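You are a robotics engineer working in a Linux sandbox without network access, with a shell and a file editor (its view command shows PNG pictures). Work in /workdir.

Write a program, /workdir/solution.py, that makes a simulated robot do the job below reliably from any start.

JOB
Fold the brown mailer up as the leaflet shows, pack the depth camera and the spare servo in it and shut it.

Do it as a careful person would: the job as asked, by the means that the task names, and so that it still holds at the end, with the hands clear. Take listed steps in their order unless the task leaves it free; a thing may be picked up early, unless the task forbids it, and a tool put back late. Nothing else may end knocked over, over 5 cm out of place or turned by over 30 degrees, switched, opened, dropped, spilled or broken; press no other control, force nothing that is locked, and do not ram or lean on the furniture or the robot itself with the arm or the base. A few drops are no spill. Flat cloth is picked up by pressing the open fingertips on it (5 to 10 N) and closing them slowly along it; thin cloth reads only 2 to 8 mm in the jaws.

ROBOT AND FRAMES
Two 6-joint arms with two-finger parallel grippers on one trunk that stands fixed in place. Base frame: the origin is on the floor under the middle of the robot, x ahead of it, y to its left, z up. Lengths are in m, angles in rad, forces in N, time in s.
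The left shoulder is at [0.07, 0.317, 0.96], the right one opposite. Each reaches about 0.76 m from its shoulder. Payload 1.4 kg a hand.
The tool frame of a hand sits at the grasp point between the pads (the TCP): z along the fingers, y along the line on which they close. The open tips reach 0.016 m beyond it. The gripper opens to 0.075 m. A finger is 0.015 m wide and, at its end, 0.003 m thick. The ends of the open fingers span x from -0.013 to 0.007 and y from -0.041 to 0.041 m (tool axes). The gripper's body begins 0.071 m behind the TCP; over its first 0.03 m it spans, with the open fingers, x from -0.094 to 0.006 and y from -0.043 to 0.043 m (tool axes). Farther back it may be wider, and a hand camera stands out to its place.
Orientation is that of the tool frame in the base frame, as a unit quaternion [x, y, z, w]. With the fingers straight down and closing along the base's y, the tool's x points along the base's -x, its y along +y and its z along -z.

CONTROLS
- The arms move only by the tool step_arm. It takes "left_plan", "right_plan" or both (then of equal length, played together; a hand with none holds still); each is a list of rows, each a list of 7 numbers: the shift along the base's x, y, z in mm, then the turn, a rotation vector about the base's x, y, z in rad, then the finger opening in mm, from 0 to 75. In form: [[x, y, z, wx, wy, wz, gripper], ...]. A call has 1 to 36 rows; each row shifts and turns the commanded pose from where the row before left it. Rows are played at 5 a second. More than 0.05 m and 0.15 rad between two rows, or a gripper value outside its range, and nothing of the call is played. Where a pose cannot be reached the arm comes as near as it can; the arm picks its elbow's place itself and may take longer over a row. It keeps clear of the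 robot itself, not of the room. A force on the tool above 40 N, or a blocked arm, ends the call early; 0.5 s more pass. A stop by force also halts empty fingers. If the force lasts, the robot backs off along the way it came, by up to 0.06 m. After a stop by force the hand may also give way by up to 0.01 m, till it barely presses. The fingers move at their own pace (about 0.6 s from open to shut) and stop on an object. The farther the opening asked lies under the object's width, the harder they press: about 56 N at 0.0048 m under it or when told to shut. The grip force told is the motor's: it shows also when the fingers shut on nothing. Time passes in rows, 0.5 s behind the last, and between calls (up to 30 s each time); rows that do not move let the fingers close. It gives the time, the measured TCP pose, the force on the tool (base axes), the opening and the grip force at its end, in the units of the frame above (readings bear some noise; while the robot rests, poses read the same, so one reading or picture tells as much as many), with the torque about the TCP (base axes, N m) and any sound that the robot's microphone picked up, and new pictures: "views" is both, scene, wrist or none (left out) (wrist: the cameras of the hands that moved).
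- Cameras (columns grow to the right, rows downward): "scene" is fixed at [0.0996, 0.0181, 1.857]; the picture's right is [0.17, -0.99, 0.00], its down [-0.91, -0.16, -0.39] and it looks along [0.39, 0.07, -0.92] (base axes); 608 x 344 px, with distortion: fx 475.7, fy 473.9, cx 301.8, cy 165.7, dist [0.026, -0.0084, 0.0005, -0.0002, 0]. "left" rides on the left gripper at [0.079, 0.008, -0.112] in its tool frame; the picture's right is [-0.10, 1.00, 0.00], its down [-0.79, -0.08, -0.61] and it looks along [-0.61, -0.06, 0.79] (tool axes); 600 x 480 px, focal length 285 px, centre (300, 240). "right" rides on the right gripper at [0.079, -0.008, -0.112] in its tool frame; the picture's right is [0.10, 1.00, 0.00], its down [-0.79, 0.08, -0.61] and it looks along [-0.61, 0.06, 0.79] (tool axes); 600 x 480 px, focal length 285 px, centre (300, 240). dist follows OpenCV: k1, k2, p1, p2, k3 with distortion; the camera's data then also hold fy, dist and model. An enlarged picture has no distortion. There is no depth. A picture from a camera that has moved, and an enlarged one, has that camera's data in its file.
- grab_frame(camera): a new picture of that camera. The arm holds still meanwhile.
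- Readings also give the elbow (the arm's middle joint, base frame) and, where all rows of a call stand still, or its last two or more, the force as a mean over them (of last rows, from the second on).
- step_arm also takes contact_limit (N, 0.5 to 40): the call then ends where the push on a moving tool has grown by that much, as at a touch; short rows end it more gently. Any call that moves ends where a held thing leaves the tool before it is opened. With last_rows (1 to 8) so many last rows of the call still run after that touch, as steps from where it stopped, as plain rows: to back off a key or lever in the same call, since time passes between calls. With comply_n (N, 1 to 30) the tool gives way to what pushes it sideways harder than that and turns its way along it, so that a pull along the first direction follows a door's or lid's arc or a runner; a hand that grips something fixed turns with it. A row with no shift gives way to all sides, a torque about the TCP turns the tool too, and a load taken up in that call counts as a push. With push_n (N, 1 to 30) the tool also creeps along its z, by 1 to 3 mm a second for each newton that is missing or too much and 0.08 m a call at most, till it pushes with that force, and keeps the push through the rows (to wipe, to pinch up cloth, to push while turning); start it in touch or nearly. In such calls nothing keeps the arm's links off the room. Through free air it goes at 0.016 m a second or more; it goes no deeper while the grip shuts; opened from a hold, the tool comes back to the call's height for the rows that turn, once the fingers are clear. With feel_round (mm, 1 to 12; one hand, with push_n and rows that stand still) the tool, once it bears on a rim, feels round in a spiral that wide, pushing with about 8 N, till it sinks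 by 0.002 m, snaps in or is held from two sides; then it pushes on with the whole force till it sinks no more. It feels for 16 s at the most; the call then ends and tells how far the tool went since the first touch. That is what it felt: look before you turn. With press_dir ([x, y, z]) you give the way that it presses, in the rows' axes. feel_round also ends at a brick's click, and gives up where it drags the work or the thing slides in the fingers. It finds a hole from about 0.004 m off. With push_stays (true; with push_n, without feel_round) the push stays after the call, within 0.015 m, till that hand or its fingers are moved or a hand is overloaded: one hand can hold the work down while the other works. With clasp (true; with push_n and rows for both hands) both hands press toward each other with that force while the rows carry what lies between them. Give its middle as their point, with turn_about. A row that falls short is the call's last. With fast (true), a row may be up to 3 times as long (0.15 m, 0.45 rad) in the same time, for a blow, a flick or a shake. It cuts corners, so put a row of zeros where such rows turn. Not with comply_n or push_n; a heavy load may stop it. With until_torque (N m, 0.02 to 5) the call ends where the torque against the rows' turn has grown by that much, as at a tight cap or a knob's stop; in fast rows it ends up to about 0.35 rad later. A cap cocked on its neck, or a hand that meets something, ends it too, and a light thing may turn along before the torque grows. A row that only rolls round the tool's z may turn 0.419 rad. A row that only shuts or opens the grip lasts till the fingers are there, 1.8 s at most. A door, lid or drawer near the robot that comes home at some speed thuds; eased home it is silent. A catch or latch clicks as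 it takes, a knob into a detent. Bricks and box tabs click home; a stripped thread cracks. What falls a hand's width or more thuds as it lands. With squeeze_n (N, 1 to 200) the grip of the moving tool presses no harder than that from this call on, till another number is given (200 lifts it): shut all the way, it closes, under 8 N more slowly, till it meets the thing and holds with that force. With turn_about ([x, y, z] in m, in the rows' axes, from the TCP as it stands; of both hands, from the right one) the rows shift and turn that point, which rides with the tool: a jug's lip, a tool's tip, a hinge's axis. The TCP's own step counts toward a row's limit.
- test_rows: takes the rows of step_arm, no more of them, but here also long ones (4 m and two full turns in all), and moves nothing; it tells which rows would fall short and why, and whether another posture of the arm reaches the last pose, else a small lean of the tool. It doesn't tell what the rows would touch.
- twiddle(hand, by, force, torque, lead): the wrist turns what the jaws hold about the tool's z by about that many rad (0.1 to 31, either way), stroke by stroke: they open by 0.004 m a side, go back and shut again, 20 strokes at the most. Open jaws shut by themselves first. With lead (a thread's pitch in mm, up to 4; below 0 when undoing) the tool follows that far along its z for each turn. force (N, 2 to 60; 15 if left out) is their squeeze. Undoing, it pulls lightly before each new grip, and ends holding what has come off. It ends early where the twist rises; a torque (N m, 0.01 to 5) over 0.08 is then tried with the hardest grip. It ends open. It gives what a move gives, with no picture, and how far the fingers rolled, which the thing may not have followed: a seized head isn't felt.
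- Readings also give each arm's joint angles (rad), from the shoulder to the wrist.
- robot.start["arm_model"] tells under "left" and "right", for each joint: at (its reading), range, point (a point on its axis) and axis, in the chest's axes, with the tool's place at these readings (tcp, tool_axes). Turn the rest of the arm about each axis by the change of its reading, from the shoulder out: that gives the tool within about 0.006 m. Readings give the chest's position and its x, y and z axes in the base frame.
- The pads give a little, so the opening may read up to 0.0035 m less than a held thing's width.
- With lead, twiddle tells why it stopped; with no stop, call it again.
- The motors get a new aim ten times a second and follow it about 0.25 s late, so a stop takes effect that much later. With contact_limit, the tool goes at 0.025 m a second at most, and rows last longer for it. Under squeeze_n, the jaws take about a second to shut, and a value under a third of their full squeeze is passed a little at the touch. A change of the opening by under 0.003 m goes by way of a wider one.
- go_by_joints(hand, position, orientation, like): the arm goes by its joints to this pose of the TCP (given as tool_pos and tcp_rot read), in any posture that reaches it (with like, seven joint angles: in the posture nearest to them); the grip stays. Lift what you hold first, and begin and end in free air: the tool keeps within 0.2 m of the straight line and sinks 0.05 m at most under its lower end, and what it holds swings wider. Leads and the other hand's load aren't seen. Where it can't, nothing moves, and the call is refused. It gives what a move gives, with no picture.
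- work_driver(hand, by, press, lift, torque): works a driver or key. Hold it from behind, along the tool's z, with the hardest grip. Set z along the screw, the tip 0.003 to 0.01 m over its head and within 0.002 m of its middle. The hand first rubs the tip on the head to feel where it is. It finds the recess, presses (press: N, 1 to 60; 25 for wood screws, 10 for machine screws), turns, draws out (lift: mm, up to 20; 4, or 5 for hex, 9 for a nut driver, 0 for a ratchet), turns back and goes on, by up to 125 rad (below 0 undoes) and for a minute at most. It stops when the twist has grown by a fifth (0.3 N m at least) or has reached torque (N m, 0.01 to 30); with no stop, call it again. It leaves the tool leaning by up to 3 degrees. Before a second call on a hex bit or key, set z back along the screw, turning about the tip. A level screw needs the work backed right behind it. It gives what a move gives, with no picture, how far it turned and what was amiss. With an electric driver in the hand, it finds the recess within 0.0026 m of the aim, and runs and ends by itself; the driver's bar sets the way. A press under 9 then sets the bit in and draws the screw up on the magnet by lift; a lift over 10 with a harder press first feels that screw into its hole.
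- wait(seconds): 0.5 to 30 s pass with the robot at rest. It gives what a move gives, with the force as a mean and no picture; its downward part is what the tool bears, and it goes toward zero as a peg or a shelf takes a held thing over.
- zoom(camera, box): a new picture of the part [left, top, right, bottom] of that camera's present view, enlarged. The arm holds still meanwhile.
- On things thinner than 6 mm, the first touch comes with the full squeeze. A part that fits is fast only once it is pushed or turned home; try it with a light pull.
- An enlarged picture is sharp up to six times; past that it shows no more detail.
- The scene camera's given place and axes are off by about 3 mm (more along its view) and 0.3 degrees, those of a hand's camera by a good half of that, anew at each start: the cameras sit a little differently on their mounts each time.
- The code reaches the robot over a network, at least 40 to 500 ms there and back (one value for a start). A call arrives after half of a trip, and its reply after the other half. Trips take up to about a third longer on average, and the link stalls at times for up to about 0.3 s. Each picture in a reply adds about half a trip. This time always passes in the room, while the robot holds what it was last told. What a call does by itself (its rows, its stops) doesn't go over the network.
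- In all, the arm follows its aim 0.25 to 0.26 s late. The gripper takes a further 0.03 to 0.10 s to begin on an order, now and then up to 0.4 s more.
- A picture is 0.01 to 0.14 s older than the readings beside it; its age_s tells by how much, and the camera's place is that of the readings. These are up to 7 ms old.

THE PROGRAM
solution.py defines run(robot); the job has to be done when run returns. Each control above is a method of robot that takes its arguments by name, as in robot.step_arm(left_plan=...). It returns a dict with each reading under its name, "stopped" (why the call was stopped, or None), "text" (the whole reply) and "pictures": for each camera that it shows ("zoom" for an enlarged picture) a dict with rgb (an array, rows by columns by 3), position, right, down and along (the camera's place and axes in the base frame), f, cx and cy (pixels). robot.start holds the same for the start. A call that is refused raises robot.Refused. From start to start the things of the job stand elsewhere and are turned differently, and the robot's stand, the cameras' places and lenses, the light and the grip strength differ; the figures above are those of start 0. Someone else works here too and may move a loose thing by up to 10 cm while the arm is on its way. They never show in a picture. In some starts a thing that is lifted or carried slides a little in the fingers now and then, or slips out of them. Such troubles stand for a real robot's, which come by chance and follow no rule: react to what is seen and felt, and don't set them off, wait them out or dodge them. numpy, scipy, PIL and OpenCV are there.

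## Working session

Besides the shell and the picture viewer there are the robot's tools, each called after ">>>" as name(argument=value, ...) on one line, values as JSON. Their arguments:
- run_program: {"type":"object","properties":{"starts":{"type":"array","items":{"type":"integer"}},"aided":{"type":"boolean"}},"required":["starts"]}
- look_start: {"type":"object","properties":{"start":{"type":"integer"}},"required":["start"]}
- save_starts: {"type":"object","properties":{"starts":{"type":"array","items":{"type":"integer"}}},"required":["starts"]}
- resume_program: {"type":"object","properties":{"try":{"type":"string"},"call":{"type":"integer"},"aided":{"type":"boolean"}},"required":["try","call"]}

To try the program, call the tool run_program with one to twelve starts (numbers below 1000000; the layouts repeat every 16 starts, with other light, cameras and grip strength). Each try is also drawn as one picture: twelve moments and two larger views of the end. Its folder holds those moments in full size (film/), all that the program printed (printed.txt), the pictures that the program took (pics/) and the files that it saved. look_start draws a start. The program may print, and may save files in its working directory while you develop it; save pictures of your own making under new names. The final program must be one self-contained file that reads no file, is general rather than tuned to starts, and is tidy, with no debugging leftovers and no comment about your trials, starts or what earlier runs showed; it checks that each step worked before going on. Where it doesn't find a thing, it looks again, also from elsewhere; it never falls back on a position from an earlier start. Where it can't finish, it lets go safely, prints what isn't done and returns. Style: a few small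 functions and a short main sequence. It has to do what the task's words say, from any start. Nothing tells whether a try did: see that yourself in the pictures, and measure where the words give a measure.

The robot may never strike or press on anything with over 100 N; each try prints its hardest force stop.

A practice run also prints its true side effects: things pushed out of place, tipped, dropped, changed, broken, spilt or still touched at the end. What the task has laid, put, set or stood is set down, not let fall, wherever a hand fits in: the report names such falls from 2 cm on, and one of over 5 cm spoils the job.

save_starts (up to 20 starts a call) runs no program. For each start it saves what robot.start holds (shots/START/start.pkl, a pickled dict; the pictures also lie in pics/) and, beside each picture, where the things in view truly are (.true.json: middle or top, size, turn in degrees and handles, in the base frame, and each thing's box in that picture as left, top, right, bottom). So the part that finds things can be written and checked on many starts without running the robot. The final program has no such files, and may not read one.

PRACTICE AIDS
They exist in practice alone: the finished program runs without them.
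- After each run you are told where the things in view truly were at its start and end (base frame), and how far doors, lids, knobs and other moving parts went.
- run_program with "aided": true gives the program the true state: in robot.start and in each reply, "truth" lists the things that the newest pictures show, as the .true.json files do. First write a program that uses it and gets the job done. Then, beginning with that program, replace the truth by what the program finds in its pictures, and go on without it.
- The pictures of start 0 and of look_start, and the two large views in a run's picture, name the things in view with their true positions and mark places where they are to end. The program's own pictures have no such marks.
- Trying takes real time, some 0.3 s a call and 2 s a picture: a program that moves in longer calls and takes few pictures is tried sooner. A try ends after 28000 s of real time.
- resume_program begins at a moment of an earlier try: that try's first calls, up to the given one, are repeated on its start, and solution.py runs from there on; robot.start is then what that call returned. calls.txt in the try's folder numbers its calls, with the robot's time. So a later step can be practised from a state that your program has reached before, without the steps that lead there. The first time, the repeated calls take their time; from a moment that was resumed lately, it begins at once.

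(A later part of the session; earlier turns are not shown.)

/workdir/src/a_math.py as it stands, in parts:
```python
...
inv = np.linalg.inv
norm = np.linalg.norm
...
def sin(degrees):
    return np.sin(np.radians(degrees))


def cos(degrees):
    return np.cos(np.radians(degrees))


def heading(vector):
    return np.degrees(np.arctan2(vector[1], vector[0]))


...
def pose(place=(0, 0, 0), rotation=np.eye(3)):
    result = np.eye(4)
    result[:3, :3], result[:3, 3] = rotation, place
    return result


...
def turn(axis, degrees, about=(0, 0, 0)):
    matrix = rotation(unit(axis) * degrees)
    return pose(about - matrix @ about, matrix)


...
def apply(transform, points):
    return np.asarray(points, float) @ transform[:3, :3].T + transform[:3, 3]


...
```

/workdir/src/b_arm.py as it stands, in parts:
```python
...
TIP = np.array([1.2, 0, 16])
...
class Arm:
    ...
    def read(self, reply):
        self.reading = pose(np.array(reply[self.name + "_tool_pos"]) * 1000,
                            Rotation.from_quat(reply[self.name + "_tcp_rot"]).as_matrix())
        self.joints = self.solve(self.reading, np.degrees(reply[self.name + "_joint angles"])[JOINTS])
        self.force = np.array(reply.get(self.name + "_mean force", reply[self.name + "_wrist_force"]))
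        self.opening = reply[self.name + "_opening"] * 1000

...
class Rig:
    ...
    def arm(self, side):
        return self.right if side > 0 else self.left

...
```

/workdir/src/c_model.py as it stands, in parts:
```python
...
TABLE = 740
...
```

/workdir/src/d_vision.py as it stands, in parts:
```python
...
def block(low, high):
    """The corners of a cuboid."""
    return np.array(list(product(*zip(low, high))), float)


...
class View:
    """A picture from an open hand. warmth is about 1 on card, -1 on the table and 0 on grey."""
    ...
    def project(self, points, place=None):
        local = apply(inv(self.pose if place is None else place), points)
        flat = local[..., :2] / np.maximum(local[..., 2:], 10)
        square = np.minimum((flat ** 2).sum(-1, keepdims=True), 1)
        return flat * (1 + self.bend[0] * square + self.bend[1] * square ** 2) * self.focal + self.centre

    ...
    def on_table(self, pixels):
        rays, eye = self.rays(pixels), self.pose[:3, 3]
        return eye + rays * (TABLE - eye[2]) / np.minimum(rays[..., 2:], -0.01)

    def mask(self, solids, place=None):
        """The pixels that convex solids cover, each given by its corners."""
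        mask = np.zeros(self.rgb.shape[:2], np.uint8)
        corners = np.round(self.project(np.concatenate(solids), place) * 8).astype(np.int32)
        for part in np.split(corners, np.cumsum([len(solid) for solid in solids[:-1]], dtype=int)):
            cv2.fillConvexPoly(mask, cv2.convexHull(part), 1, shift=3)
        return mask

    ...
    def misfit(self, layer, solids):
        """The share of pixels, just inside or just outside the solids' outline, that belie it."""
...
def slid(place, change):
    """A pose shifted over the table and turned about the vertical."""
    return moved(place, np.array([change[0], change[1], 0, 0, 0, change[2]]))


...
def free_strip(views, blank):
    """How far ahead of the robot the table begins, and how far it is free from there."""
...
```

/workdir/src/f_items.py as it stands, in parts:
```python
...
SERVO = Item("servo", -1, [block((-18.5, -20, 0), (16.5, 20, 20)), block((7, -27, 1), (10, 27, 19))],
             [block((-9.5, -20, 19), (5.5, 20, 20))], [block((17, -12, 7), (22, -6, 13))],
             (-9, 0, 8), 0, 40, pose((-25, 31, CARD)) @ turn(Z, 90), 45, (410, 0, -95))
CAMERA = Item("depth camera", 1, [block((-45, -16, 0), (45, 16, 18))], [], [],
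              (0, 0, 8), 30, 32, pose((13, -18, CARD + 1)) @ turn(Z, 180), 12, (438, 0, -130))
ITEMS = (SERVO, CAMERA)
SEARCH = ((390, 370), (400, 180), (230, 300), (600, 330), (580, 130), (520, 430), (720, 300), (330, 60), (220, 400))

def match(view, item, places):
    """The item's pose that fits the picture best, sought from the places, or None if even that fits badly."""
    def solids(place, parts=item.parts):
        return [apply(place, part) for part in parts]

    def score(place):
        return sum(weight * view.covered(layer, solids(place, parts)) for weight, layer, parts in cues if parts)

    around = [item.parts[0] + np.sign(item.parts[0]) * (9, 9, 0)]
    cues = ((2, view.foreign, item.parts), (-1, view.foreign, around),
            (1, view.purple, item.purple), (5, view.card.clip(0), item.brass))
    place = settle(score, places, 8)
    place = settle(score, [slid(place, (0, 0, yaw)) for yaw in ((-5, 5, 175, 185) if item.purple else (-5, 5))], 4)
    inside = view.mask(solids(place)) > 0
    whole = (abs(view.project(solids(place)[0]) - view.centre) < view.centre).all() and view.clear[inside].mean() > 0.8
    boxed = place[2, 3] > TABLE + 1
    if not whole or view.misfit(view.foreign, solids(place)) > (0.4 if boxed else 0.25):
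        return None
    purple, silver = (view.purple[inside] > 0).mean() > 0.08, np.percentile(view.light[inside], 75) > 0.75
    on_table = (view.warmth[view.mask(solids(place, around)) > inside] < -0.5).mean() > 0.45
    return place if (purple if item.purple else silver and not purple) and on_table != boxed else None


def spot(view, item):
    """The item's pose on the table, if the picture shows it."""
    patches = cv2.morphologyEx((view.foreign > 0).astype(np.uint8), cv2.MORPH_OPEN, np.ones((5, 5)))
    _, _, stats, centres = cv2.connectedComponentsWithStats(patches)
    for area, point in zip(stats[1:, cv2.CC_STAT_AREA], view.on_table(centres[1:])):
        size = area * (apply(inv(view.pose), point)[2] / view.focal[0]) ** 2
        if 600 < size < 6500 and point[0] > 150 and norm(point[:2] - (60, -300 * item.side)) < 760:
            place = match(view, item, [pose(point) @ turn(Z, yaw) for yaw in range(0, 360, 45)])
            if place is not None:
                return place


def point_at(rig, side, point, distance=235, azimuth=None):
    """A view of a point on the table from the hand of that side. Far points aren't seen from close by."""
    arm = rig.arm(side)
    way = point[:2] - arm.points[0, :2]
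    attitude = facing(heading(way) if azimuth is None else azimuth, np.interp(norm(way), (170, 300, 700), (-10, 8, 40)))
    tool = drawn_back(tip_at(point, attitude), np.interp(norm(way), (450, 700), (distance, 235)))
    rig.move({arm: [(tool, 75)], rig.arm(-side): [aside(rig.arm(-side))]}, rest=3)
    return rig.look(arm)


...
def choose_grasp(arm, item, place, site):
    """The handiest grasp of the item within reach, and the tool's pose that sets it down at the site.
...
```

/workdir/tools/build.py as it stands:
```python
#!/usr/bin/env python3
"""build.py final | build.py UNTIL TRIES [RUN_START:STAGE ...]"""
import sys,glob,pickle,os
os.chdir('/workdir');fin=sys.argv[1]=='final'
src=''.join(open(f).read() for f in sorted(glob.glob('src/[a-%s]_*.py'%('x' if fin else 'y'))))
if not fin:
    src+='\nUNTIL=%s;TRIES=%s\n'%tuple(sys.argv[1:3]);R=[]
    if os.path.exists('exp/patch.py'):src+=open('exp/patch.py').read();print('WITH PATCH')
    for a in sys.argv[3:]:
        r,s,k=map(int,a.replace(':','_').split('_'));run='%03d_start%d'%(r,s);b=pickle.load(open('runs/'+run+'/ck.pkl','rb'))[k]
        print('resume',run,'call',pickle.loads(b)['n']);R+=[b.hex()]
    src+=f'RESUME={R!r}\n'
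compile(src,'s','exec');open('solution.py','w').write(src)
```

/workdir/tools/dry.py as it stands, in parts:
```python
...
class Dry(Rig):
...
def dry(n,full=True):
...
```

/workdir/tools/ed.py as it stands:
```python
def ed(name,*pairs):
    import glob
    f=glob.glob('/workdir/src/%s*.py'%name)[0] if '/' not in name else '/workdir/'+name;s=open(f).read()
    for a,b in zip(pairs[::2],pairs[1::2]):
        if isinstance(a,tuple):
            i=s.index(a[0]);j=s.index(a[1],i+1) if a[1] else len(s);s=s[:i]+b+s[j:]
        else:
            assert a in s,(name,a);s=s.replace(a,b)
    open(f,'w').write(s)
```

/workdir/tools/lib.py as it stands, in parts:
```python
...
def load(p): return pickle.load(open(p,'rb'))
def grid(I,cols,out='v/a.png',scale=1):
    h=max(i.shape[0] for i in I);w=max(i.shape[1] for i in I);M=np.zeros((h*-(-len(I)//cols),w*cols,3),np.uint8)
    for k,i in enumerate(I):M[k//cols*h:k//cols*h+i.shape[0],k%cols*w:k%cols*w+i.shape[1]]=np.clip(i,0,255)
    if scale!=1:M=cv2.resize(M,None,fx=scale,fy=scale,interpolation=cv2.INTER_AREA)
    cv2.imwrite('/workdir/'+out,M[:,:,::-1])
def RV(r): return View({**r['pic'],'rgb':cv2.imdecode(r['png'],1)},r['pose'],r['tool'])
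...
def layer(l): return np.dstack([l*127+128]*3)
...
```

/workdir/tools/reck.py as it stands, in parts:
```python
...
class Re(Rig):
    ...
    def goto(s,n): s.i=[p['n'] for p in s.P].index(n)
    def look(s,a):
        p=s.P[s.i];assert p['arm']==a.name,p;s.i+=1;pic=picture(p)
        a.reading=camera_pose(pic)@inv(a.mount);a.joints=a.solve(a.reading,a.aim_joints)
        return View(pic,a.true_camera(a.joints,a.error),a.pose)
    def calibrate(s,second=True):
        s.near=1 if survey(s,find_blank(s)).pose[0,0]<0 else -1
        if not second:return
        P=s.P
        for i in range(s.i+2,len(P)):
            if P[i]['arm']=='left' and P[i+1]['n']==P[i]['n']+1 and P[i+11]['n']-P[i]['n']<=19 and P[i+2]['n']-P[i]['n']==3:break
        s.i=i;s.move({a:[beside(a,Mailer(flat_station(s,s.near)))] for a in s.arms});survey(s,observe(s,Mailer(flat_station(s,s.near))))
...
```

View /workdir/v/a.png

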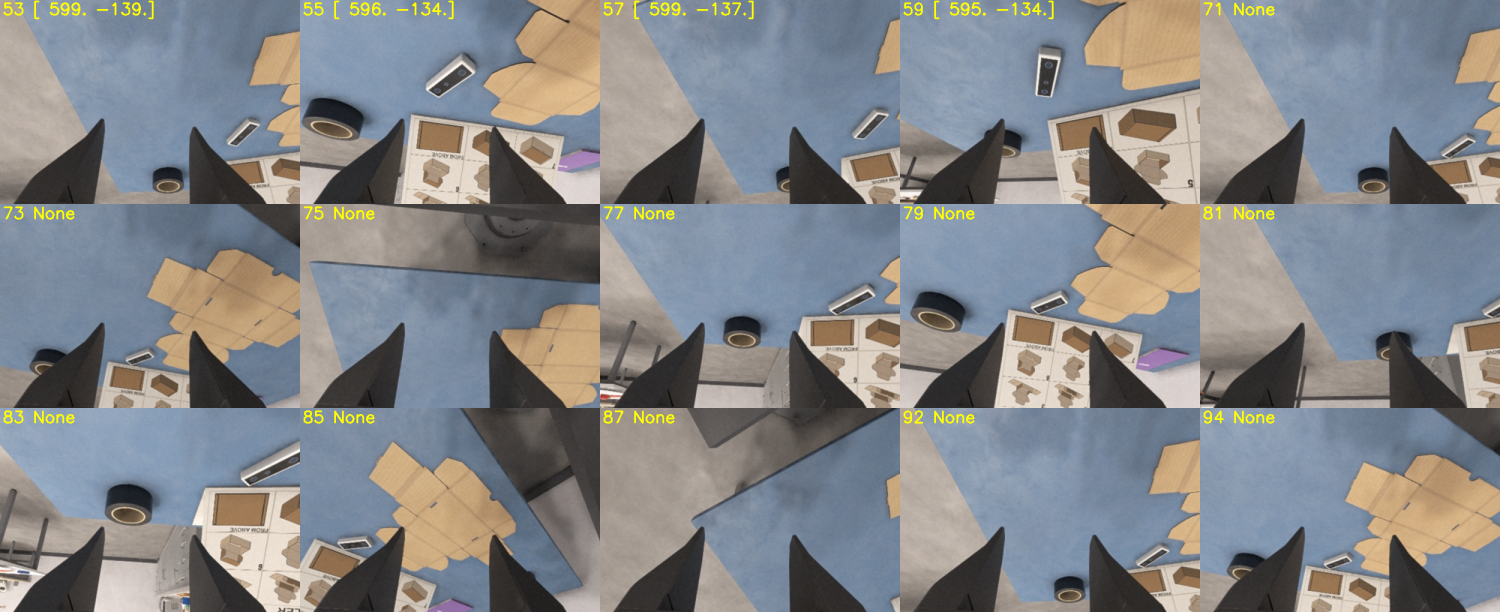

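```bash
cd /workdir && grep -h "FAILED the" runs/06[014]_*/log.txt runs/05[89]_*/log.txt | cut -d' ' -f2- | sort | uniq -c; ls -d runs/06[014]_* runs/05[89]_* | wc -l; cat > /tmp/r.py <<'E'
__name__='x'
exec(open('/workdir/tools/dry.py').read())
from multiprocessing.pool import ThreadPool
rng=np.random.default_rng(0)
for n in map(int,sys.argv[1:]):
    r=Dry(n);o=[n]
    for it in ITEMS:
        P=r.T[it.name[-5:]];a=r.arm(it.side);site=pose((max(r.free_strip[0]+85,380),-it.side*402,TABLE));bad=[];N=0
        for k in range(24):
            d=rng.uniform(50,100);Q=slid(P,(d*cos(k*15),d*sin(k*15),rng.uniform(-20,20)))
            if Q[0,3]<r.free_strip[0]+30:continue
            N+=1
            try:choose_grasp(a,it,Q,site)
            except Failed:bad.append(Q[:2,3].round())
        o+=[it.name[-5:],P[:2,3].round(),'%d/%d'%(len(bad),N),*bad[:2]]
    print(*o)
E
nproc; for g in "0 1 2 3" "4 5 6 7" "8 9 10 11" "12 13 14 15"; do OMP_NUM_THREADS=1 python3 /tmp/r.py $g & done | sort -n; wait
```

```text
      5 FAILED the depth camera is no longer where it was
      5 FAILED the depth camera is out of reach
      8 FAILED the hand has missed the card
      1 FAILED the servo is no longer where it was
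      4 FAILED the servo is not in the hand
30
2
0 servo [487. 512.] 0/24 amera [ 492. -146.] 24/24 [ 546. -146.] [ 578. -123.]
1 servo [397. 369.] 0/24 amera [ 382. -235.] 0/24
2 servo [423. 268.] 0/18 amera [ 718. -337.] 6/24 [ 777. -337.] [ 805. -314.]
3 servo [449. 442.] 0/24 amera [ 332. -115.] 0/24
4 servo [498. 174.] 0/24 amera [ 409. -364.] 4/24 [ 490. -317.] [ 456. -317.]
5 servo [373. 349.] 0/24 amera [ 385. -248.] 12/24 [ 455. -248.] [ 435. -235.]
6 servo [333.  80.] 0/24 amera [ 387. -394.] 14/24 [ 474. -371.] [ 466. -349.]
7 servo [356. 376.] 0/21 amera [ 331. -229.] 0/19
8 servo [528. 347.] 0/24 amera [ 537. -262.] 3/24 [ 623. -239.] [ 618. -215.]
9 servo [405. 412.] 0/21 amera [ 410. -228.] 0/23
10 servo [380. 384.] 0/24 amera [ 360. -398.] 0/24
11 servo [383. 296.] 0/18 amera [ 358. -314.] 0/15
12 servo [403. 331.] 0/24 amera [ 250. -295.] 9/20 [ 181. -364.] [ 206. -371.]
13 servo [510. 295.] 0/24 amera [ 596. -143.] 20/24 [ 666. -143.] [ 646. -130.]
14 servo [533. 204.] 0/24 amera [ 500. -307.] 20/24 [ 587. -284.] [ 579. -262.]
15 servo [435. 474.] 0/24 amera [ 486. -153.] 19/24 [ 575. -153.] [ 545. -137.]grep: runs/05[89]_*/log.txt: No such file or directory
```

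```bash
cd /workdir && grep -c "missed the card" runs/06[014]_*/log.txt | grep -v ":0"; sed -i 's/^            N+=1/            N+=1;Q=Q@turn(Z,180) if it is CAMERA and Q[:3,0]@(Q[:3,3]-a.points[0])<0 else Q/; s/bad.append(Q\[:2,3\].round())/bad.append(np.r_[Q[:2,3],heading(Q[:,0])].round())/' /tmp/r.py; for g in "0 1 2 3 4 5 6 7" "8 9 10 11 12 13 14 15"; do OMP_NUM_THREADS=1 python3 /tmp/r.py $g & done | sort -n | sed 's/servo.*amera//' | grep -v " 0/"; wait; cat > /tmp/v.py <<'E'
__name__='x'
exec(open('/workdir/tools/reck.py').read())
r=Re(65,109);r.calibrate(False);r.goto(71);T=pose((663,-95,740))@turn(Z,-34);a=r.right
g,e=choose_grasp(a,CAMERA,T,pose((380,-402,740)));print(apply(T@g,TIP),heading((T@g)[:,2]),np.degrees(np.arccos(-(T@g)[2,2])))
V=[]
for k in range(9):
    a.aim_joints=a.zero;v=r.look(a);V.append(v.__dict__);P=match(v,CAMERA,[T]);s=[apply(T,CAMERA.parts[0])]
    print(k,None if P is None else (P[:2,3],heading(P[:,0]),v.misfit(v.foreign,[apply(P,CAMERA.parts[0])])))
pickle.dump(V,open('/workdir/v/far.pkl','wb'))
E
python3 /tmp/v.py
```

```text
runs/060_start22/log.txt:2
runs/060_start23/log.txt:2
runs/060_start34/log.txt:1
runs/060_start36/log.txt:3
2  [ 718. -337.] 6/24 [ 777. -337.   13.] [ 805. -314.   -7.]
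[663. -95. 748.] -8.999999999965986 45.0000000000573
0 (array([664.5, -89. ]), np.float64(-30.999999999965993), np.float64(0.18248175182481752))
1 (array([667.5, -89. ]), np.float64(-32.99999999996599), np.float64(0.1822759315206445))
2 None
3 (array([664., -93.]), np.float64(-30.999999999965993), np.float64(0.1529110684580934))
4 (array([663.5, -91. ]), np.float64(-31.999999999965986), np.float64(0.16967792615868027))
5 None
6 (array([664., -92.]), np.float64(-32.99999999996599), np.float64(0.11360513055428309))
7 None
8 None
```

```bash
cd /workdir && cat > /tmp/t1.py <<'E'
exec(open('/workdir/tools/ed.py').read())
ed('f_items',('def spot(','def point_at'),'''def patches(view):
    """The places of item-sized patches that are neither table nor card. Ever wider necks between them are cut."""
    for neck in (5, 11, 17):
        disc = cv2.getStructuringElement(cv2.MORPH_ELLIPSE, (neck, neck))
        parted = cv2.morphologyEx((view.foreign > 0).astype(np.uint8), cv2.MORPH_OPEN, disc)
        _, _, stats, centres = cv2.connectedComponentsWithStats(parted)
        for area, point in zip(stats[1:, cv2.CC_STAT_AREA], view.on_table(centres[1:])):
            if 600 < area * (apply(inv(view.pose), point)[2] / view.focal[0]) ** 2 < 6500:
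                yield point


def spot(view, item):
    """The item's pose on the table, if the picture shows it."""
    tried = []
    for point in patches(view):
        near = point[0] > 150 and norm(point[:2] - (60, -300 * item.side)) < 760
        if near and all(norm(point - other) > 15 for other in tried):
            tried.append(point)
            place = match(view, item, [pose(point) @ turn(Z, yaw) for yaw in range(0, 360, 45)])
            if place is not None:
                return place


''')
E
python3 /tmp/t1.py; cat > /tmp/v.py <<'E'
exec(open('/workdir/tools/lib.py').read())
import time
if sys.argv[1]=='0':
  for d in load('/workdir/v/far.pkl'):
    v=View.__new__(View);v.__dict__=d;t=time.time();P=spot(v,CAMERA);print(None if P is None else P[:2,3],'%.1fs'%(time.time()-t),end='; ')
n=[0,0,0];T=[]
for d in sorted(glob.glob('/workdir/runs/06[14]_*/rec.pkl'))[int(sys.argv[1])::2]:
    for r in load(d):
        if len(r.get('places',()))==8:
            it=SERVO if r['item']=='servo' else CAMERA;t=time.time();v=RV(r);P=spot(v,it);T.append(time.time()-t);tr=r['items'].get(r['item'][-5:])
            k=0 if P is None else 1 if norm(P[:2,3]-tr[0][:2,3])<25 else 2;n[k]+=1
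            if k==2 or k==0 and tr and match(v,it,[tr[0]]) is not None:print(d[14:25],r['n'],it.name,k)
print(n,np.mean(T),max(T))
E
OMP_NUM_THREADS=1 python3 /tmp/v.py 0 & OMP_NUM_THREADS=1 python3 /tmp/v.py 1; wait
```

```text
[3, 68, 0] 0.5916540857771753 1.5885164737701416
[665.4 -88.5] 0.2s; [667.7 -89. ] 0.2s; None 0.0s; [662.  -93.6] 0.2s; [664.3 -91.7] 0.2s; None 0.2s; [663.1 -92.5] 0.2s; [ 791.7 -157.1] 0.6s; None 0.2s; [8, 64, 0] 0.697317487663693 2.1418962478637695
```

```bash
cd /workdir && cat > /tmp/v.py <<'E'
exec(open('/workdir/tools/lib.py').read())
v=View.__new__(View);v.__dict__=load('/workdir/v/far.pkl')[7];P=spot(v,CAMERA);s=[apply(P,CAMERA.parts[0])];print(v.misfit(v.foreign,s),v.mask(s).sum())
im=np.clip(v.rgb,0,255).astype('u1').copy();cv2.polylines(im,[cv2.convexHull(np.round(v.project(s[0])).astype('i4'))],1,(255,0,0),1)
grid([im[180:300,60:220],layer(v.foreign)[180:300,60:220],layer(v.warmth.clip(-1,1))[180:300,60:220]],3,scale=1.8)
E
python3 /tmp/v.py
```

```text
0.16095534787123572 812
```

View /workdir/v/a.png

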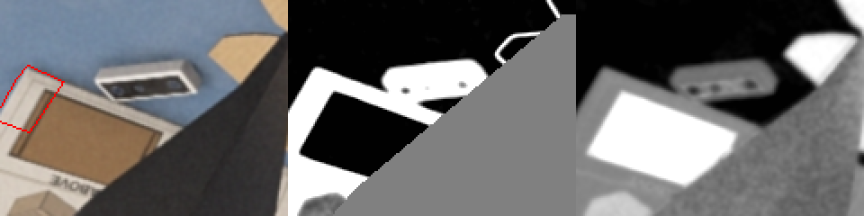

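```bash
cd /workdir && cat > /tmp/v.py <<'E'
exec(open('/workdir/tools/lib.py').read())
L=[]
for d in sorted(glob.glob('/workdir/runs/06[14]_*/rec.pkl')):
    for r in load(d):
        if r.get('item')=='depth camera':
            v=RV(r);P=match(v,CAMERA,r['places'][:4])
            if P is not None:L.append(np.percentile(v.light[v.mask([apply(P,CAMERA.parts[0])])>0],10))
print(len(L),(np.percentile(L,[0,50,90,100])*100))
for k,d in enumerate(load('/workdir/v/far.pkl')):
    v=View.__new__(View);v.__dict__=d;P=spot(v,CAMERA)
    if P is not None:print(k,'%.2f'%np.percentile(v.light[v.mask([apply(P,CAMERA.parts[0])])>0],10),end='; ')
E
python3 /tmp/v.py
```

```text
175 [23.6 42.6 62.8 82.9]
0 0.47; 1 0.47; 3 0.45; 4 0.43; 6 0.41; 7 0.74; 
```

```bash
cd /workdir && cat > /tmp/v.py <<'E'
exec(open('/workdir/tools/lib.py').read())
L=[]
def f(v,P):
    m=v.mask([apply(P,CAMERA.parts[0])])>0;g=v.mask([apply(P,block((-36,-8,17),(36,8,18)))])>0
    return np.median(v.light[g])/np.percentile(v.light[m],90),(v.card[m]>0).mean()
for d in sorted(glob.glob('/workdir/runs/06[14]_*/rec.pkl')):
    for r in load(d):
        if r.get('item')=='depth camera':
            v=RV(r);P=match(v,CAMERA,r['places'][:4])
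            if P is not None:L.append(f(v,P))
print(len(L),(np.percentile(L,[0,50,90,97,100],axis=0)*100).T)
for k,d in enumerate(load('/workdir/v/far.pkl')):
    v=View.__new__(View);v.__dict__=d;P=spot(v,CAMERA)
    if P is not None:print(k,'%.2f %.2f'%f(v,P),end='; ')
E
python3 /tmp/v.py
```

```text
175 [[22.9 33.9 47.4 65.  77.6]
 [ 0.   0.   6.9 10.4 12.1]]
0 0.36 0.00; 1 0.37 0.00; 3 0.35 0.00; 4 0.33 0.00; 6 0.31 0.00; 7 0.97 0.17; 
```

```bash
cd /workdir && cat > /tmp/t1.py <<'E'
exec(open('/workdir/tools/ed.py').read())
ed('f_items','''ITEMS = (SERVO''','''CAMERA_GLASS = block((-36, -8, 17), (36, 8, 18))
ITEMS = (SERVO''','''def match(view''','''def coloured_like(view, item, place, boxed):
    """Whether the servo's purple band is there, or else the camera's light shell and, on the table, its dark glass."""
    inside = view.mask([apply(place, part) for part in item.parts]) > 0
    if ((view.purple[inside] > 0).mean() > 0.08) != bool(item.purple):
        return False
    shell, shine = np.percentile(view.light[inside], (75, 90))
    glass = view.light[view.mask([apply(place, CAMERA_GLASS)]) > 0]
    return bool(item.purple) or shell > 0.75 and (boxed or np.median(glass) < 0.85 * shine)


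def match(view''','''    purple, silver = (view.purple[inside] > 0).mean() > 0.08, np.percentile(view.light[inside], 75) > 0.75
''','','(purple if item.purple else silver and not purple) and on_table != boxed','on_table != boxed and coloured_like(view, item, place, boxed)')
E
python3 /tmp/t1.py; cat > /tmp/v.py <<'E'
exec(open('/workdir/tools/lib.py').read())
for d in load('/workdir/v/far.pkl'):
    v=View.__new__(View);v.__dict__=d;P=spot(v,CAMERA);print(None if P is None else P[:2,3],end='; ')
n={}
for d in sorted(glob.glob('/workdir/runs/06[14]_*/rec.pkl')):
    for r in load(d):
        if 'item' in r and len(r['places'])<8:
            k=r['item'],len(r['places']),match(RV(r),SERVO if r['item']=='servo' else CAMERA,r['places']) is not None;n[k]=n.get(k,0)+1
print(n)
E
python3 /tmp/v.py; timeout 300 python3 tools/dry.py 2f | cut -c1-150 | tail -5; python3 tools/build.py 17 4
```

```text
[665.4 -88.5]; [667.7 -89. ]; None; [662.  -93.6]; [664.3 -91.7]; None; [663.1 -92.5]; None; None; {('servo', 1, True): 124, ('depth camera', 1, True): 96, ('servo', 4, True): 19, ('depth camera', 4, True): 19}
   e side walls take:103[6] Lreach@1=-3
   e side walls take:104[5] Lreach@4=0
   e side walls let_go:112[4] Lreach@0=-3
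   he tuck flap fold_flap:42[12] arms@0=0
   he tuck flap fold_flap:44[11] arms@9=-2
```

>>> run_program(starts=[106,109,112,113,114,115,116,117,118,119,120,121], aided=true)

```text
start 106: the program ran to its end; ended at 1213 s after 518 calls; force stops 0; side effects: none; picture: runs/071_start106/film.png
truly, at the start (base frame, m): brown mailer middle [0.469, -0.038, 0.741], turned 53.0 degrees; depth camera middle [0.36, -0.398, 0.749], turned 92.0 degrees; brown mailer inside top [0.466, -0.036, 0.743], turned 53.0 degrees; spare servo middle [0.381, 0.384, 0.75], turned 139.0 degrees; brown mailer left inner wall middle [0.36, -0.182, 0.741], turned to -0.0 degrees (shut 90.0, open 0.0); brown mailer left wall top middle [0.38, -0.156, 0.741], turned to -0.0 degrees (shut 90.0, open 0.0); brown mailer left outer wall middle [0.4, -0.129, 0.741], turned to -0.0 degrees (shut 90.0, open 0.0); brown mailer left back ear middle [0.343, -0.071, 0.741], turned to 0.0 degrees (shut 90.0, open 0.0); brown mailer left front ear middle [0.471, -0.169, 0.741], turned to -0.0 degrees (shut 90.0, open 0.0); brown mailer tuck flap middle [0.278, 0.106, 0.741], turned to -0.0 degrees (shut 90.0, open 0.0); brown mailer lid middle [0.339, 0.06, 0.741], turned to -0.0 degrees (shut 90.0, open 0.0); brown mailer left lid wing middle [0.283, -0.015, 0.741], turned to 0.0 degrees (shut 90.0, open 0.0); brown mailer back wall middle [0.403, 0.011, 0.741], turned to -0.0 degrees (shut 90.0, open 0.0); brown mailer front wall middle [0.534, -0.087, 0.741], turned to 0.0 degrees (shut 90.0, open 0.0); brown mailer right lid wing middle [0.396, 0.135, 0.741], turned to 0.0 degrees (shut 90.0, open 0.0); brown mailer right back ear middle [0.467, 0.092, 0.741], turned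 to 0.0 degrees (shut 90.0, open 0.0)
truly, at the end (base frame, m): brown mailer right wall top middle [0.334, -0.042, 0.803], turned to 90.2 degrees (shut 90.0, open 0.0); brown mailer left wall top middle [0.465, 0.051, 0.803], turned to 90.1 degrees (shut 90.0, open 0.0); brown mailer left front ear middle [0.447, 0.076, 0.772], turned to 89.4 degrees (shut 90.0, open 0.0); brown mailer front wall middle [0.369, 0.048, 0.772], turned to 85.9 degrees (shut 90.0, open 0.0); brown mailer back wall middle [0.429, -0.037, 0.772], turned to 91.3 degrees (shut 90.0, open 0.0); brown mailer right lid wing middle [0.343, -0.037, 0.778], turned to 95.3 degrees (shut 90.0, open 0.0); brown mailer tuck flap middle [0.372, 0.044, 0.771], turned to 88.2 degrees (shut 90.0, open 0.0); brown mailer right outer wall middle [0.332, -0.044, 0.772], turned to 89.5 degrees (shut 90.0, open 0.0); brown mailer right inner wall middle [0.337, -0.04, 0.773], turned to 89.1 degrees (shut 90.0, open 0.0); brown mailer left lid wing middle [0.459, 0.045, 0.778], turned to 91.5 degrees (shut 90.0, open 0.0); brown mailer left outer wall middle [0.468, 0.053, 0.772], turned to 89.5 degrees (shut 90.0, open 0.0); brown mailer left inner wall middle [0.462, 0.048, 0.773], turned to 89.2 degrees (shut 90.0, open 0.0); brown mailer lid middle [0.4, 0.004, 0.8], turned to 91.3 degrees (shut 90.0, open 0.0); leaflet middle [0.749, -0.02, 0.873], turned -90.0 degrees
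truly, parts that move: brown mailer left inner wall turns from 90 (shut) to 0 (open) degrees: -0 at the start, -0.1 to 111.9 on the way, 89.2 at the end; brown mailer left wall top turns from 90 (shut) to 0 (open) degrees: -0 at the start, -0.1 to 92.4 on the way, 90.1 at the end; brown mailer left outer wall turns from 90 (shut) to 0 (open) degrees: -0 at the start, -0 to 91.2 on the way, 89.5 at the end; brown mailer left back ear turns from 90 (shut) to 0 (open) degrees: 0 at the start, -8.1 to 157.5 on the way, 89.5 at the end; brown mailer left front ear turns from 90 (shut) to 0 (open) degrees: -0 at the start, -18.7 to 168.3 on the way, 89.4 at the end; brown mailer tuck flap turns from 90 (shut) to 0 (open) degrees: -0 at the start, -0 to 115 on the way, 88.2 at the end; brown mailer lid turns from 90 (shut) to 0 (open) degrees: -0 at the start, -22.8 to 91.3 on the way, 91.3 at the end; brown mailer left lid wing turns from 90 (shut) to 0 (open) degrees: 0 at the start, 0 to 159.5 on the way, 91.5 at the end
The mailer is folded, packed and shut.

start 109: the program ran to its end; ended at 1195 s after 516 calls; force stops 0; side effects: none; picture: runs/071_start109/film.png
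truly, at the start (base frame, m): brown mailer middle [0.406, 0.044, 0.741], turned -89.0 degrees; depth camera middle [0.596, -0.142, 0.749], turned 156.0 degrees; brown mailer inside top [0.41, 0.044, 0.743], turned -89.0 degrees; spare servo middle [0.51, 0.295, 0.75], turned 0.0 degrees; brown mailer right inner wall middle [0.409, -0.137, 0.741], turned to -0.0 degrees (shut 90.0, open 0.0); brown mailer left inner wall middle [0.402, 0.225, 0.741], turned to -0.0 degrees (shut 90.0, open 0.0); brown mailer right wall top middle [0.408, -0.104, 0.741], turned to -0.0 degrees (shut 90.0, open 0.0); brown mailer left wall top middle [0.403, 0.192, 0.741], turned to -0.0 degrees (shut 90.0, open 0.0); brown mailer right front ear middle [0.327, -0.06, 0.741], turned to -0.0 degrees (shut 90.0, open 0.0); brown mailer right outer wall middle [0.408, -0.07, 0.741], turned to -0.0 degrees (shut 90.0, open 0.0)
truly, at the end (base frame, m): brown mailer right wall top middle [0.331, -0.039, 0.802], turned to 91.9 degrees (shut 90.0, open 0.0); brown mailer left wall top middle [0.462, 0.054, 0.802], turned to 91.9 degrees (shut 90.0, open 0.0); brown mailer left front ear middle [0.444, 0.079, 0.772], turned to 89.4 degrees (shut 90.0, open 0.0); brown mailer front wall middle [0.366, 0.051, 0.772], turned to 86.4 degrees (shut 90.0, open 0.0); brown mailer tuck flap middle [0.368, 0.047, 0.774], turned to 89.6 degrees (shut 90.0, open 0.0); brown mailer right lid wing middle [0.339, -0.034, 0.779], turned to 93.3 degrees (shut 90.0, open 0.0); brown mailer left lid wing middle [0.455, 0.048, 0.779], turned to 90.1 degrees (shut 90.0, open 0.0); brown mailer back wall middle [0.426, -0.034, 0.772], turned to 91.3 degrees (shut 90.0, open 0.0); brown mailer right outer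 wall middle [0.328, -0.041, 0.772], turned to 89.5 degrees (shut 90.0, open 0.0); brown mailer left outer wall middle [0.465, 0.055, 0.772], turned to 89.5 degrees (shut 90.0, open 0.0); brown mailer left inner wall middle [0.459, 0.051, 0.773], turned to 87.4 degrees (shut 90.0, open 0.0); brown mailer right inner wall middle [0.334, -0.037, 0.773], turned to 87.4 degrees (shut 90.0, open 0.0); brown mailer lid middle [0.396, 0.007, 0.802], turned to 89.8 degrees (shut 90.0, open 0.0)
truly, parts that move: brown mailer right inner wall turns from 90 (shut) to 0 (open) degrees: -0 at the start, -0 to 109.3 on the way, 87.4 at the end; brown mailer left inner wall turns from 90 (shut) to 0 (open) degrees: -0 at the start, -0.1 to 112 on the way, 87.4 at the end; brown mailer right wall top turns from 90 (shut) to 0 (open) degrees: -0 at the start, -0.1 to 98.2 on the way, 91.9 at the end; brown mailer left wall top turns from 90 (shut) to 0 (open) degrees: -0 at the start, -0.1 to 98.5 on the way, 91.9 at the end; brown mailer right front ear turns from 90 (shut) to 0 (open) degrees: -0 at the start, -26.3 to 166.1 on the way, 89.4 at the end; brown mailer right outer wall turns from 90 (shut) to 0 (open) degrees: -0 at the start, -0 to 91.4 on the way, 89.5 at the end; brown mailer left front ear turns from 90 (shut) to 0 (open) degrees: -0 at the start, -26.3 to 165.9 on the way, 89.4 at the end; brown mailer left outer wall turns from 90 (shut) to 0 (open) degrees: -0 at the start, -0 to 90.8 on the way, 89.5 at the end
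The mailer is folded, packed and shut.

start 112: the program ran to its end; ended at 1214 s after 540 calls; force stops 0; side effects: none; picture: runs/071_start112/film.png
truly, at the start (base frame, m): brown mailer middle [0.511, 0.291, 0.741], turned -170.0 degrees; depth camera middle [0.492, -0.146, 0.749], turned -164.0 degrees; brown mailer inside top [0.512, 0.287, 0.743], turned -170.0 degrees; spare servo middle [0.487, 0.512, 0.75], turned 156.0 degrees; brown mailer right front ear middle [0.397, 0.353, 0.741], turned to -0.0 degrees (shut 90.0, open 0.0); brown mailer right inner wall middle [0.333, 0.26, 0.741], turned to -0.0 degrees (shut 90.0, open 0.0); brown mailer right wall top middle [0.365, 0.266, 0.741], turned to -0.0 degrees (shut 90.0, open 0.0)
truly, at the end (base frame, m): brown mailer right wall top middle [0.342, -0.04, 0.802], turned to 91.7 degrees (shut 90.0, open 0.0); brown mailer left wall top middle [0.47, 0.056, 0.802], turned to 91.7 degrees (shut 90.0, open 0.0); brown mailer left front ear middle [0.451, 0.081, 0.772], turned to 89.4 degrees (shut 90.0, open 0.0); brown mailer front wall middle [0.373, 0.051, 0.772], turned to 85.3 degrees (shut 90.0, open 0.0); brown mailer tuck flap middle [0.376, 0.047, 0.772], turned to 88.9 degrees (shut 90.0, open 0.0); brown mailer right lid wing middle [0.35, -0.035, 0.779], turned to 94.2 degrees (shut 90.0, open 0.0); brown mailer left lid wing middle [0.464, 0.05, 0.779], turned to 90.5 degrees (shut 90.0, open 0.0); brown mailer back wall middle [0.436, -0.033, 0.772], turned to 91.3 degrees (shut 90.0, open 0.0); brown mailer right outer wall middle [0.339, -0.042, 0.772], turned to 89.5 degrees (shut 90.0, open 0.0); brown mailer right inner wall middle [0.345,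 -0.038, 0.773], turned to 87.7 degrees (shut 90.0, open 0.0); brown mailer left outer wall middle [0.473, 0.058, 0.772], turned to 89.5 degrees (shut 90.0, open 0.0); brown mailer left inner wall middle [0.467, 0.054, 0.773], turned to 87.7 degrees (shut 90.0, open 0.0); brown mailer lid middle [0.406, 0.008, 0.801], turned to 90.5 degrees (shut 90.0, open 0.0)
truly, parts that move: brown mailer right front ear turns from 90 (shut) to 0 (open) degrees: -0 at the start, -27.9 to 167.3 on the way, 89.4 at the end; brown mailer right inner wall turns from 90 (shut) to 0 (open) degrees: -0 at the start, -0.1 to 110.8 on the way, 87.7 at the end; brown mailer right wall top turns from 90 (shut) to 0 (open) degrees: -0 at the start, -0.2 to 97.7 on the way, 91.7 at the end; brown mailer right outer wall turns from 90 (shut) to 0 (open) degrees: -0 at the start, -0.2 to 91.1 on the way, 89.5 at the end; brown mailer right back ear turns from 90 (shut) to 0 (open) degrees: 0 at the start, -14.4 to 158.4 on the way, 89.5 at the end; brown mailer front wall turns from 90 (shut) to 0 (open) degrees: 0 at the start, 0 to 147.1 on the way, 85.3 at the end; brown mailer right lid wing turns from 90 (shut) to 0 (open) degrees: 0 at the start, -0.6 to 160.9 on the way, 94.2 at the end; brown mailer back wall turns from 90 (shut) to 0 (open) degrees: -0 at the start, -0.2 to 143 on the way, 91.3 at the end
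The mailer is folded, packed and shut.

start 113: the program ran to its end; ended at 1403 s after 519 calls; force stops 0; side effects: none; picture: runs/071_start113/film.png
truly, at the start (base frame, m): brown mailer middle [0.402, 0.068, 0.741], turned 5.0 degrees; depth camera middle [0.382, -0.235, 0.749], turned -89.0 degrees; brown mailer inside top [0.401, 0.072, 0.743], turned 5.0 degrees; spare servo middle [0.397, 0.37, 0.75], turned 148.0 degrees; brown mailer left front ear middle [0.307, -0.022, 0.741], turned to -0.0 degrees (shut 90.0, open 0.0); brown mailer left wall top middle [0.254, 0.054, 0.741], turned to -0.0 degrees (shut 90.0, open 0.0); brown mailer left outer wall middle [0.288, 0.057, 0.741], turned to -0.0 degrees (shut 90.0, open 0.0); brown mailer left inner wall middle [0.222, 0.051, 0.741], turned to -0.0 degrees (shut 90.0, open 0.0); brown mailer front wall middle [0.409, -0.014, 0.741], turned to 0.0 degrees (shut 90.0, open 0.0); brown mailer left back ear middle [0.292, 0.138, 0.741], turned to 0.0 degrees (shut 90.0, open 0.0); brown mailer left lid wing middle [0.293, 0.221, 0.741], turned to 0.0 degrees (shut 90.0, open 0.0); brown mailer back wall middle [0.394, 0.149, 0.741], turned to -0.0 degrees (shut 90.0, open 0.0); brown mailer lid middle [0.387, 0.229, 0.741], turned to -0.0 degrees (shut 90.0, open 0.0); brown mailer right front ear middle [0.511, -0.003, 0.741], turned to -0.0 degrees (shut 90.0, open 0.0); brown mailer tuck flap middle [0.379, 0.306, 0.741], turned to -0.0 degrees (shut 90.0, open 0.0); brown mailer right back ear middle [0.496, 0.157, 0.741], turned to 0.0 degrees (shut 90.0, open 0.0)
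truly, at the end (base frame, m): brown mailer left wall top middle [0.467, 0.067, 0.802], turned to 90.6 degrees (shut 90.0, open 0.0); brown mailer left front ear middle [0.448, 0.092, 0.772], turned to 89.4 degrees (shut 90.0, open 0.0); brown mailer right wall top middle [0.339, -0.029, 0.802], turned to 90.6 degrees (shut 90.0, open 0.0); brown mailer front wall middle [0.371, 0.062, 0.772], turned to 85.5 degrees (shut 90.0, open 0.0); brown mailer tuck flap middle [0.374, 0.058, 0.772], turned to 88.6 degrees (shut 90.0, open 0.0); brown mailer left lid wing middle [0.461, 0.061, 0.778], turned to 92.2 degrees (shut 90.0, open 0.0); brown mailer left outer wall middle [0.47, 0.069, 0.772], turned to 89.5 degrees (shut 90.0, open 0.0); brown mailer left inner wall middle [0.464, 0.065, 0.773], turned to 88.7 degrees (shut 90.0, open 0.0); brown mailer right lid wing middle [0.348, -0.024, 0.778], turned to 96.4 degrees (shut 90.0, open 0.0); brown mailer back wall middle [0.434, -0.022, 0.772], turned to 91.3 degrees (shut 90.0, open 0.0); brown mailer lid middle [0.403, 0.019, 0.801], turned to 90.9 degrees (shut 90.0, open 0.0); brown mailer right outer wall middle [0.336, -0.031, 0.772], turned to 89.5 degrees (shut 90.0, open 0.0); brown mailer right inner wall middle [0.342, -0.027, 0.773], turned to 88.7 degrees (shut 90.0, open 0.0); duct tape middle [0.765, -0.3, 0.764], turned -90.0 degrees; leaflet middle [0.764, 0.031, 0.873], turned -91.0 degrees
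truly, parts that move: brown mailer left front ear turns from 90 (shut) to 0 (open) degrees: -0 at the start, -28.1 to 171.7 on the way, 89.4 at the end; brown mailer left wall top turns from 90 (shut) to 0 (open) degrees: -0 at the start, -0.1 to 98.4 on the way, 90.6 at the end; brown mailer left outer wall turns from 90 (shut) to 0 (open) degrees: -0 at the start, -0 to 90.8 on the way, 89.5 at the end; brown mailer left inner wall turns from 90 (shut) to 0 (open) degrees: -0 at the start, -0.1 to 111.5 on the way, 88.7 at the end; brown mailer front wall turns from 90 (shut) to 0 (open) degrees: 0 at the start, 0 to 147.2 on the way, 85.5 at the end; brown mailer left back ear turns from 90 (shut) to 0 (open) degrees: 0 at the start, -16.1 to 159.7 on the way, 89.5 at the end; brown mailer left lid wing turns from 90 (shut) to 0 (open) degrees: 0 at the start, -0.1 to 156.7 on the way, 92.2 at the end; brown mailer back wall turns from 90 (shut) to 0 (open) degrees: -0 at the start, -0.1 to 143.6 on the way, 91.3 at the end
The mailer is folded, packed and shut.

start 114: the program ran to its end; ended at 1399 s after 542 calls; force stops 0; side effects: none; picture: runs/071_start114/film.png
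truly, at the start (base frame, m): brown mailer middle [0.5, 0.041, 0.741], turned -155.0 degrees; depth camera middle [0.718, -0.337, 0.749], turned -6.0 degrees; brown mailer inside top [0.502, 0.037, 0.743], turned -155.0 degrees; spare servo middle [0.423, 0.268, 0.75], turned 74.0 degrees; brown mailer right front ear middle [0.373, 0.07, 0.741], turned to -0.0 degrees (shut 90.0, open 0.0); brown mailer front wall middle [0.466, 0.115, 0.741], turned to 0.0 degrees (shut 90.0, open 0.0); brown mailer right wall top middle [0.366, -0.022, 0.741], turned to -0.0 degrees (shut 90.0, open 0.0); brown mailer right outer wall middle [0.397, -0.007, 0.741], turned to -0.0 degrees (shut 90.0, open 0.0); brown mailer right inner wall middle [0.337, -0.036, 0.741], turned to -0.0 degrees (shut 90.0, open 0.0); brown mailer left front ear middle [0.559, 0.157, 0.741], turned to -0.0 degrees (shut 90.0, open 0.0); brown mailer right back ear middle [0.442, -0.075, 0.741], turned to 0.0 degrees (shut 90.0, open 0.0); brown mailer back wall middle [0.535, -0.033, 0.741], turned to -0.0 degrees (shut 90.0, open 0.0); brown mailer left outer wall middle [0.604, 0.089, 0.741], turned to -0.0 degrees (shut 90.0, open 0.0); brown mailer left wall top middle [0.634, 0.104, 0.741], turned to -0.0 degrees (shut 90.0, open 0.0); brown mailer right lid wing middle [0.484, -0.146, 0.741], turned to 0.0 degrees (shut 90.0, open 0.0)
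truly, at the end (base frame, m): brown mailer right wall top middle [0.386, -0.033, 0.802], turned to 91.8 degrees (shut 90.0, open 0.0); brown mailer left front ear middle [0.498, 0.086, 0.772], turned to 89.4 degrees (shut 90.0, open 0.0); brown mailer left wall top middle [0.517, 0.06, 0.802], turned to 91.9 degrees (shut 90.0, open 0.0); brown mailer front wall middle [0.42, 0.057, 0.772], turned to 85.7 degrees (shut 90.0, open 0.0); brown mailer tuck flap middle [0.423, 0.054, 0.774], turned to 89.6 degrees (shut 90.0, open 0.0); brown mailer right lid wing middle [0.395, -0.028, 0.779], turned to 94.6 degrees (shut 90.0, open 0.0); brown mailer right outer wall middle [0.383, -0.035, 0.772], turned to 89.5 degrees (shut 90.0, open 0.0); brown mailer right inner wall middle [0.389, -0.031, 0.773], turned to 87.5 degrees (shut 90.0, open 0.0); brown mailer lid middle [0.451, 0.014, 0.802], turned to 89.8 degrees (shut 90.0, open 0.0); brown mailer left lid wing middle [0.509, 0.054, 0.779], turned to 93.9 degrees (shut 90.0, open 0.0); brown mailer back wall middle [0.481, -0.028, 0.772], turned to 91.3 degrees (shut 90.0, open 0.0); brown mailer left inner wall middle [0.513, 0.058, 0.773], turned to 87.4 degrees (shut 90.0, open 0.0); brown mailer left outer wall middle [0.519, 0.062, 0.772], turned to 89.5 degrees (shut 90.0, open 0.0)
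truly, parts that move: brown mailer right front ear turns from 90 (shut) to 0 (open) degrees: -0 at the start, -23.3 to 165.1 on the way, 89.4 at the end; brown mailer front wall turns from 90 (shut) to 0 (open) degrees: 0 at the start, 0 to 144.9 on the way, 85.7 at the end; brown mailer right wall top turns from 90 (shut) to 0 (open) degrees: -0 at the start, -0 to 94.9 on the way, 91.8 at the end; brown mailer right outer wall turns from 90 (shut) to 0 (open) degrees: -0 at the start, -1.6 to 91.5 on the way, 89.5 at the end; brown mailer right inner wall turns from 90 (shut) to 0 (open) degrees: -0 at the start, -0 to 111.7 on the way, 87.5 at the end; brown mailer left front ear turns from 90 (shut) to 0 (open) degrees: -0 at the start, -23.3 to 168.9 on the way, 89.4 at the end; brown mailer right back ear turns from 90 (shut) to 0 (open) degrees: 0 at the start, -9.5 to 157.8 on the way, 89.5 at the end; brown mailer back wall turns from 90 (shut) to 0 (open) degrees: -0 at the start, -0.2 to 141.1 on the way, 91.3 at the end
The mailer is folded, packed and shut.

start 115: the program ran to its end; ended at 1178 s after 496 calls; force stops 0; side effects: none; picture: runs/071_start115/film.png
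truly, at the start (base frame, m): brown mailer middle [0.424, 0.081, 0.741], turned 9.0 degrees; depth camera middle [0.332, -0.115, 0.749], turned -72.0 degrees; brown mailer inside top [0.423, 0.085, 0.743], turned 9.0 degrees; spare servo middle [0.449, 0.442, 0.75], turned -131.0 degrees; brown mailer left front ear middle [0.336, -0.015, 0.741], turned to -0.0 degrees (shut 90.0, open 0.0); brown mailer left wall top middle [0.278, 0.057, 0.741], turned to -0.0 degrees (shut 90.0, open 0.0); brown mailer left inner wall middle [0.246, 0.052, 0.741], turned to -0.0 degrees (shut 90.0, open 0.0); brown mailer left outer wall middle [0.312, 0.062, 0.741], turned to -0.0 degrees (shut 90.0, open 0.0); brown mailer front wall middle [0.437, 0.0, 0.741], turned to 0.0 degrees (shut 90.0, open 0.0); brown mailer left back ear middle [0.31, 0.144, 0.741], turned to 0.0 degrees (shut 90.0, open 0.0); brown mailer back wall middle [0.411, 0.162, 0.741], turned to -0.0 degrees (shut 90.0, open 0.0); brown mailer left lid wing middle [0.305, 0.226, 0.741], turned to 0.0 degrees (shut 90.0, open 0.0); brown mailer right front ear middle [0.538, 0.018, 0.741], turned to -0.0 degrees (shut 90.0, open 0.0); brown mailer tuck flap middle [0.385, 0.317, 0.741], turned to -0.0 degrees (shut 90.0, open 0.0); brown mailer right outer wall middle [0.537, 0.099, 0.741], turned to -0.0 degrees (shut 90.0, open 0.0); brown mailer lid middle [0.398, 0.241, 0.741], turned to -0.0 degrees (shut 90.0, open 0.0)
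truly, at the end (base frame, m): brown mailer right wall top middle [0.356, -0.037, 0.803], turned to 89.7 degrees (shut 90.0, open 0.0); brown mailer left wall top middle [0.486, 0.057, 0.803], turned to 89.7 degrees (shut 90.0, open 0.0); brown mailer left front ear middle [0.468, 0.082, 0.772], turned to 89.4 degrees (shut 90.0, open 0.0); brown mailer front wall middle [0.39, 0.053, 0.772], turned to 85.5 degrees (shut 90.0, open 0.0); brown mailer right lid wing middle [0.366, -0.032, 0.778], turned to 96.2 degrees (shut 90.0, open 0.0); brown mailer tuck flap middle [0.393, 0.049, 0.771], turned to 88.1 degrees (shut 90.0, open 0.0); brown mailer back wall middle [0.451, -0.032, 0.772], turned to 91.3 degrees (shut 90.0, open 0.0); brown mailer right outer wall middle [0.354, -0.039, 0.772], turned to 89.5 degrees (shut 90.0, open 0.0); brown mailer right inner wall middle [0.359, -0.035, 0.773], turned to 89.7 degrees (shut 90.0, open 0.0); brown mailer left lid wing middle [0.479, 0.05, 0.778], turned to 94.0 degrees (shut 90.0, open 0.0); brown mailer left outer wall middle [0.489, 0.059, 0.772], turned to 89.5 degrees (shut 90.0, open 0.0); brown mailer left inner wall middle [0.483, 0.054, 0.773], turned to 89.6 degrees (shut 90.0, open 0.0); brown mailer lid middle [0.421, 0.009, 0.8], turned to 91.4 degrees (shut 90.0, open 0.0); leaflet middle [0.749, 0.13, 0.873], turned -90.0 degrees; duct tape middle [0.765, -0.25, 0.764], turned -90.0 degrees
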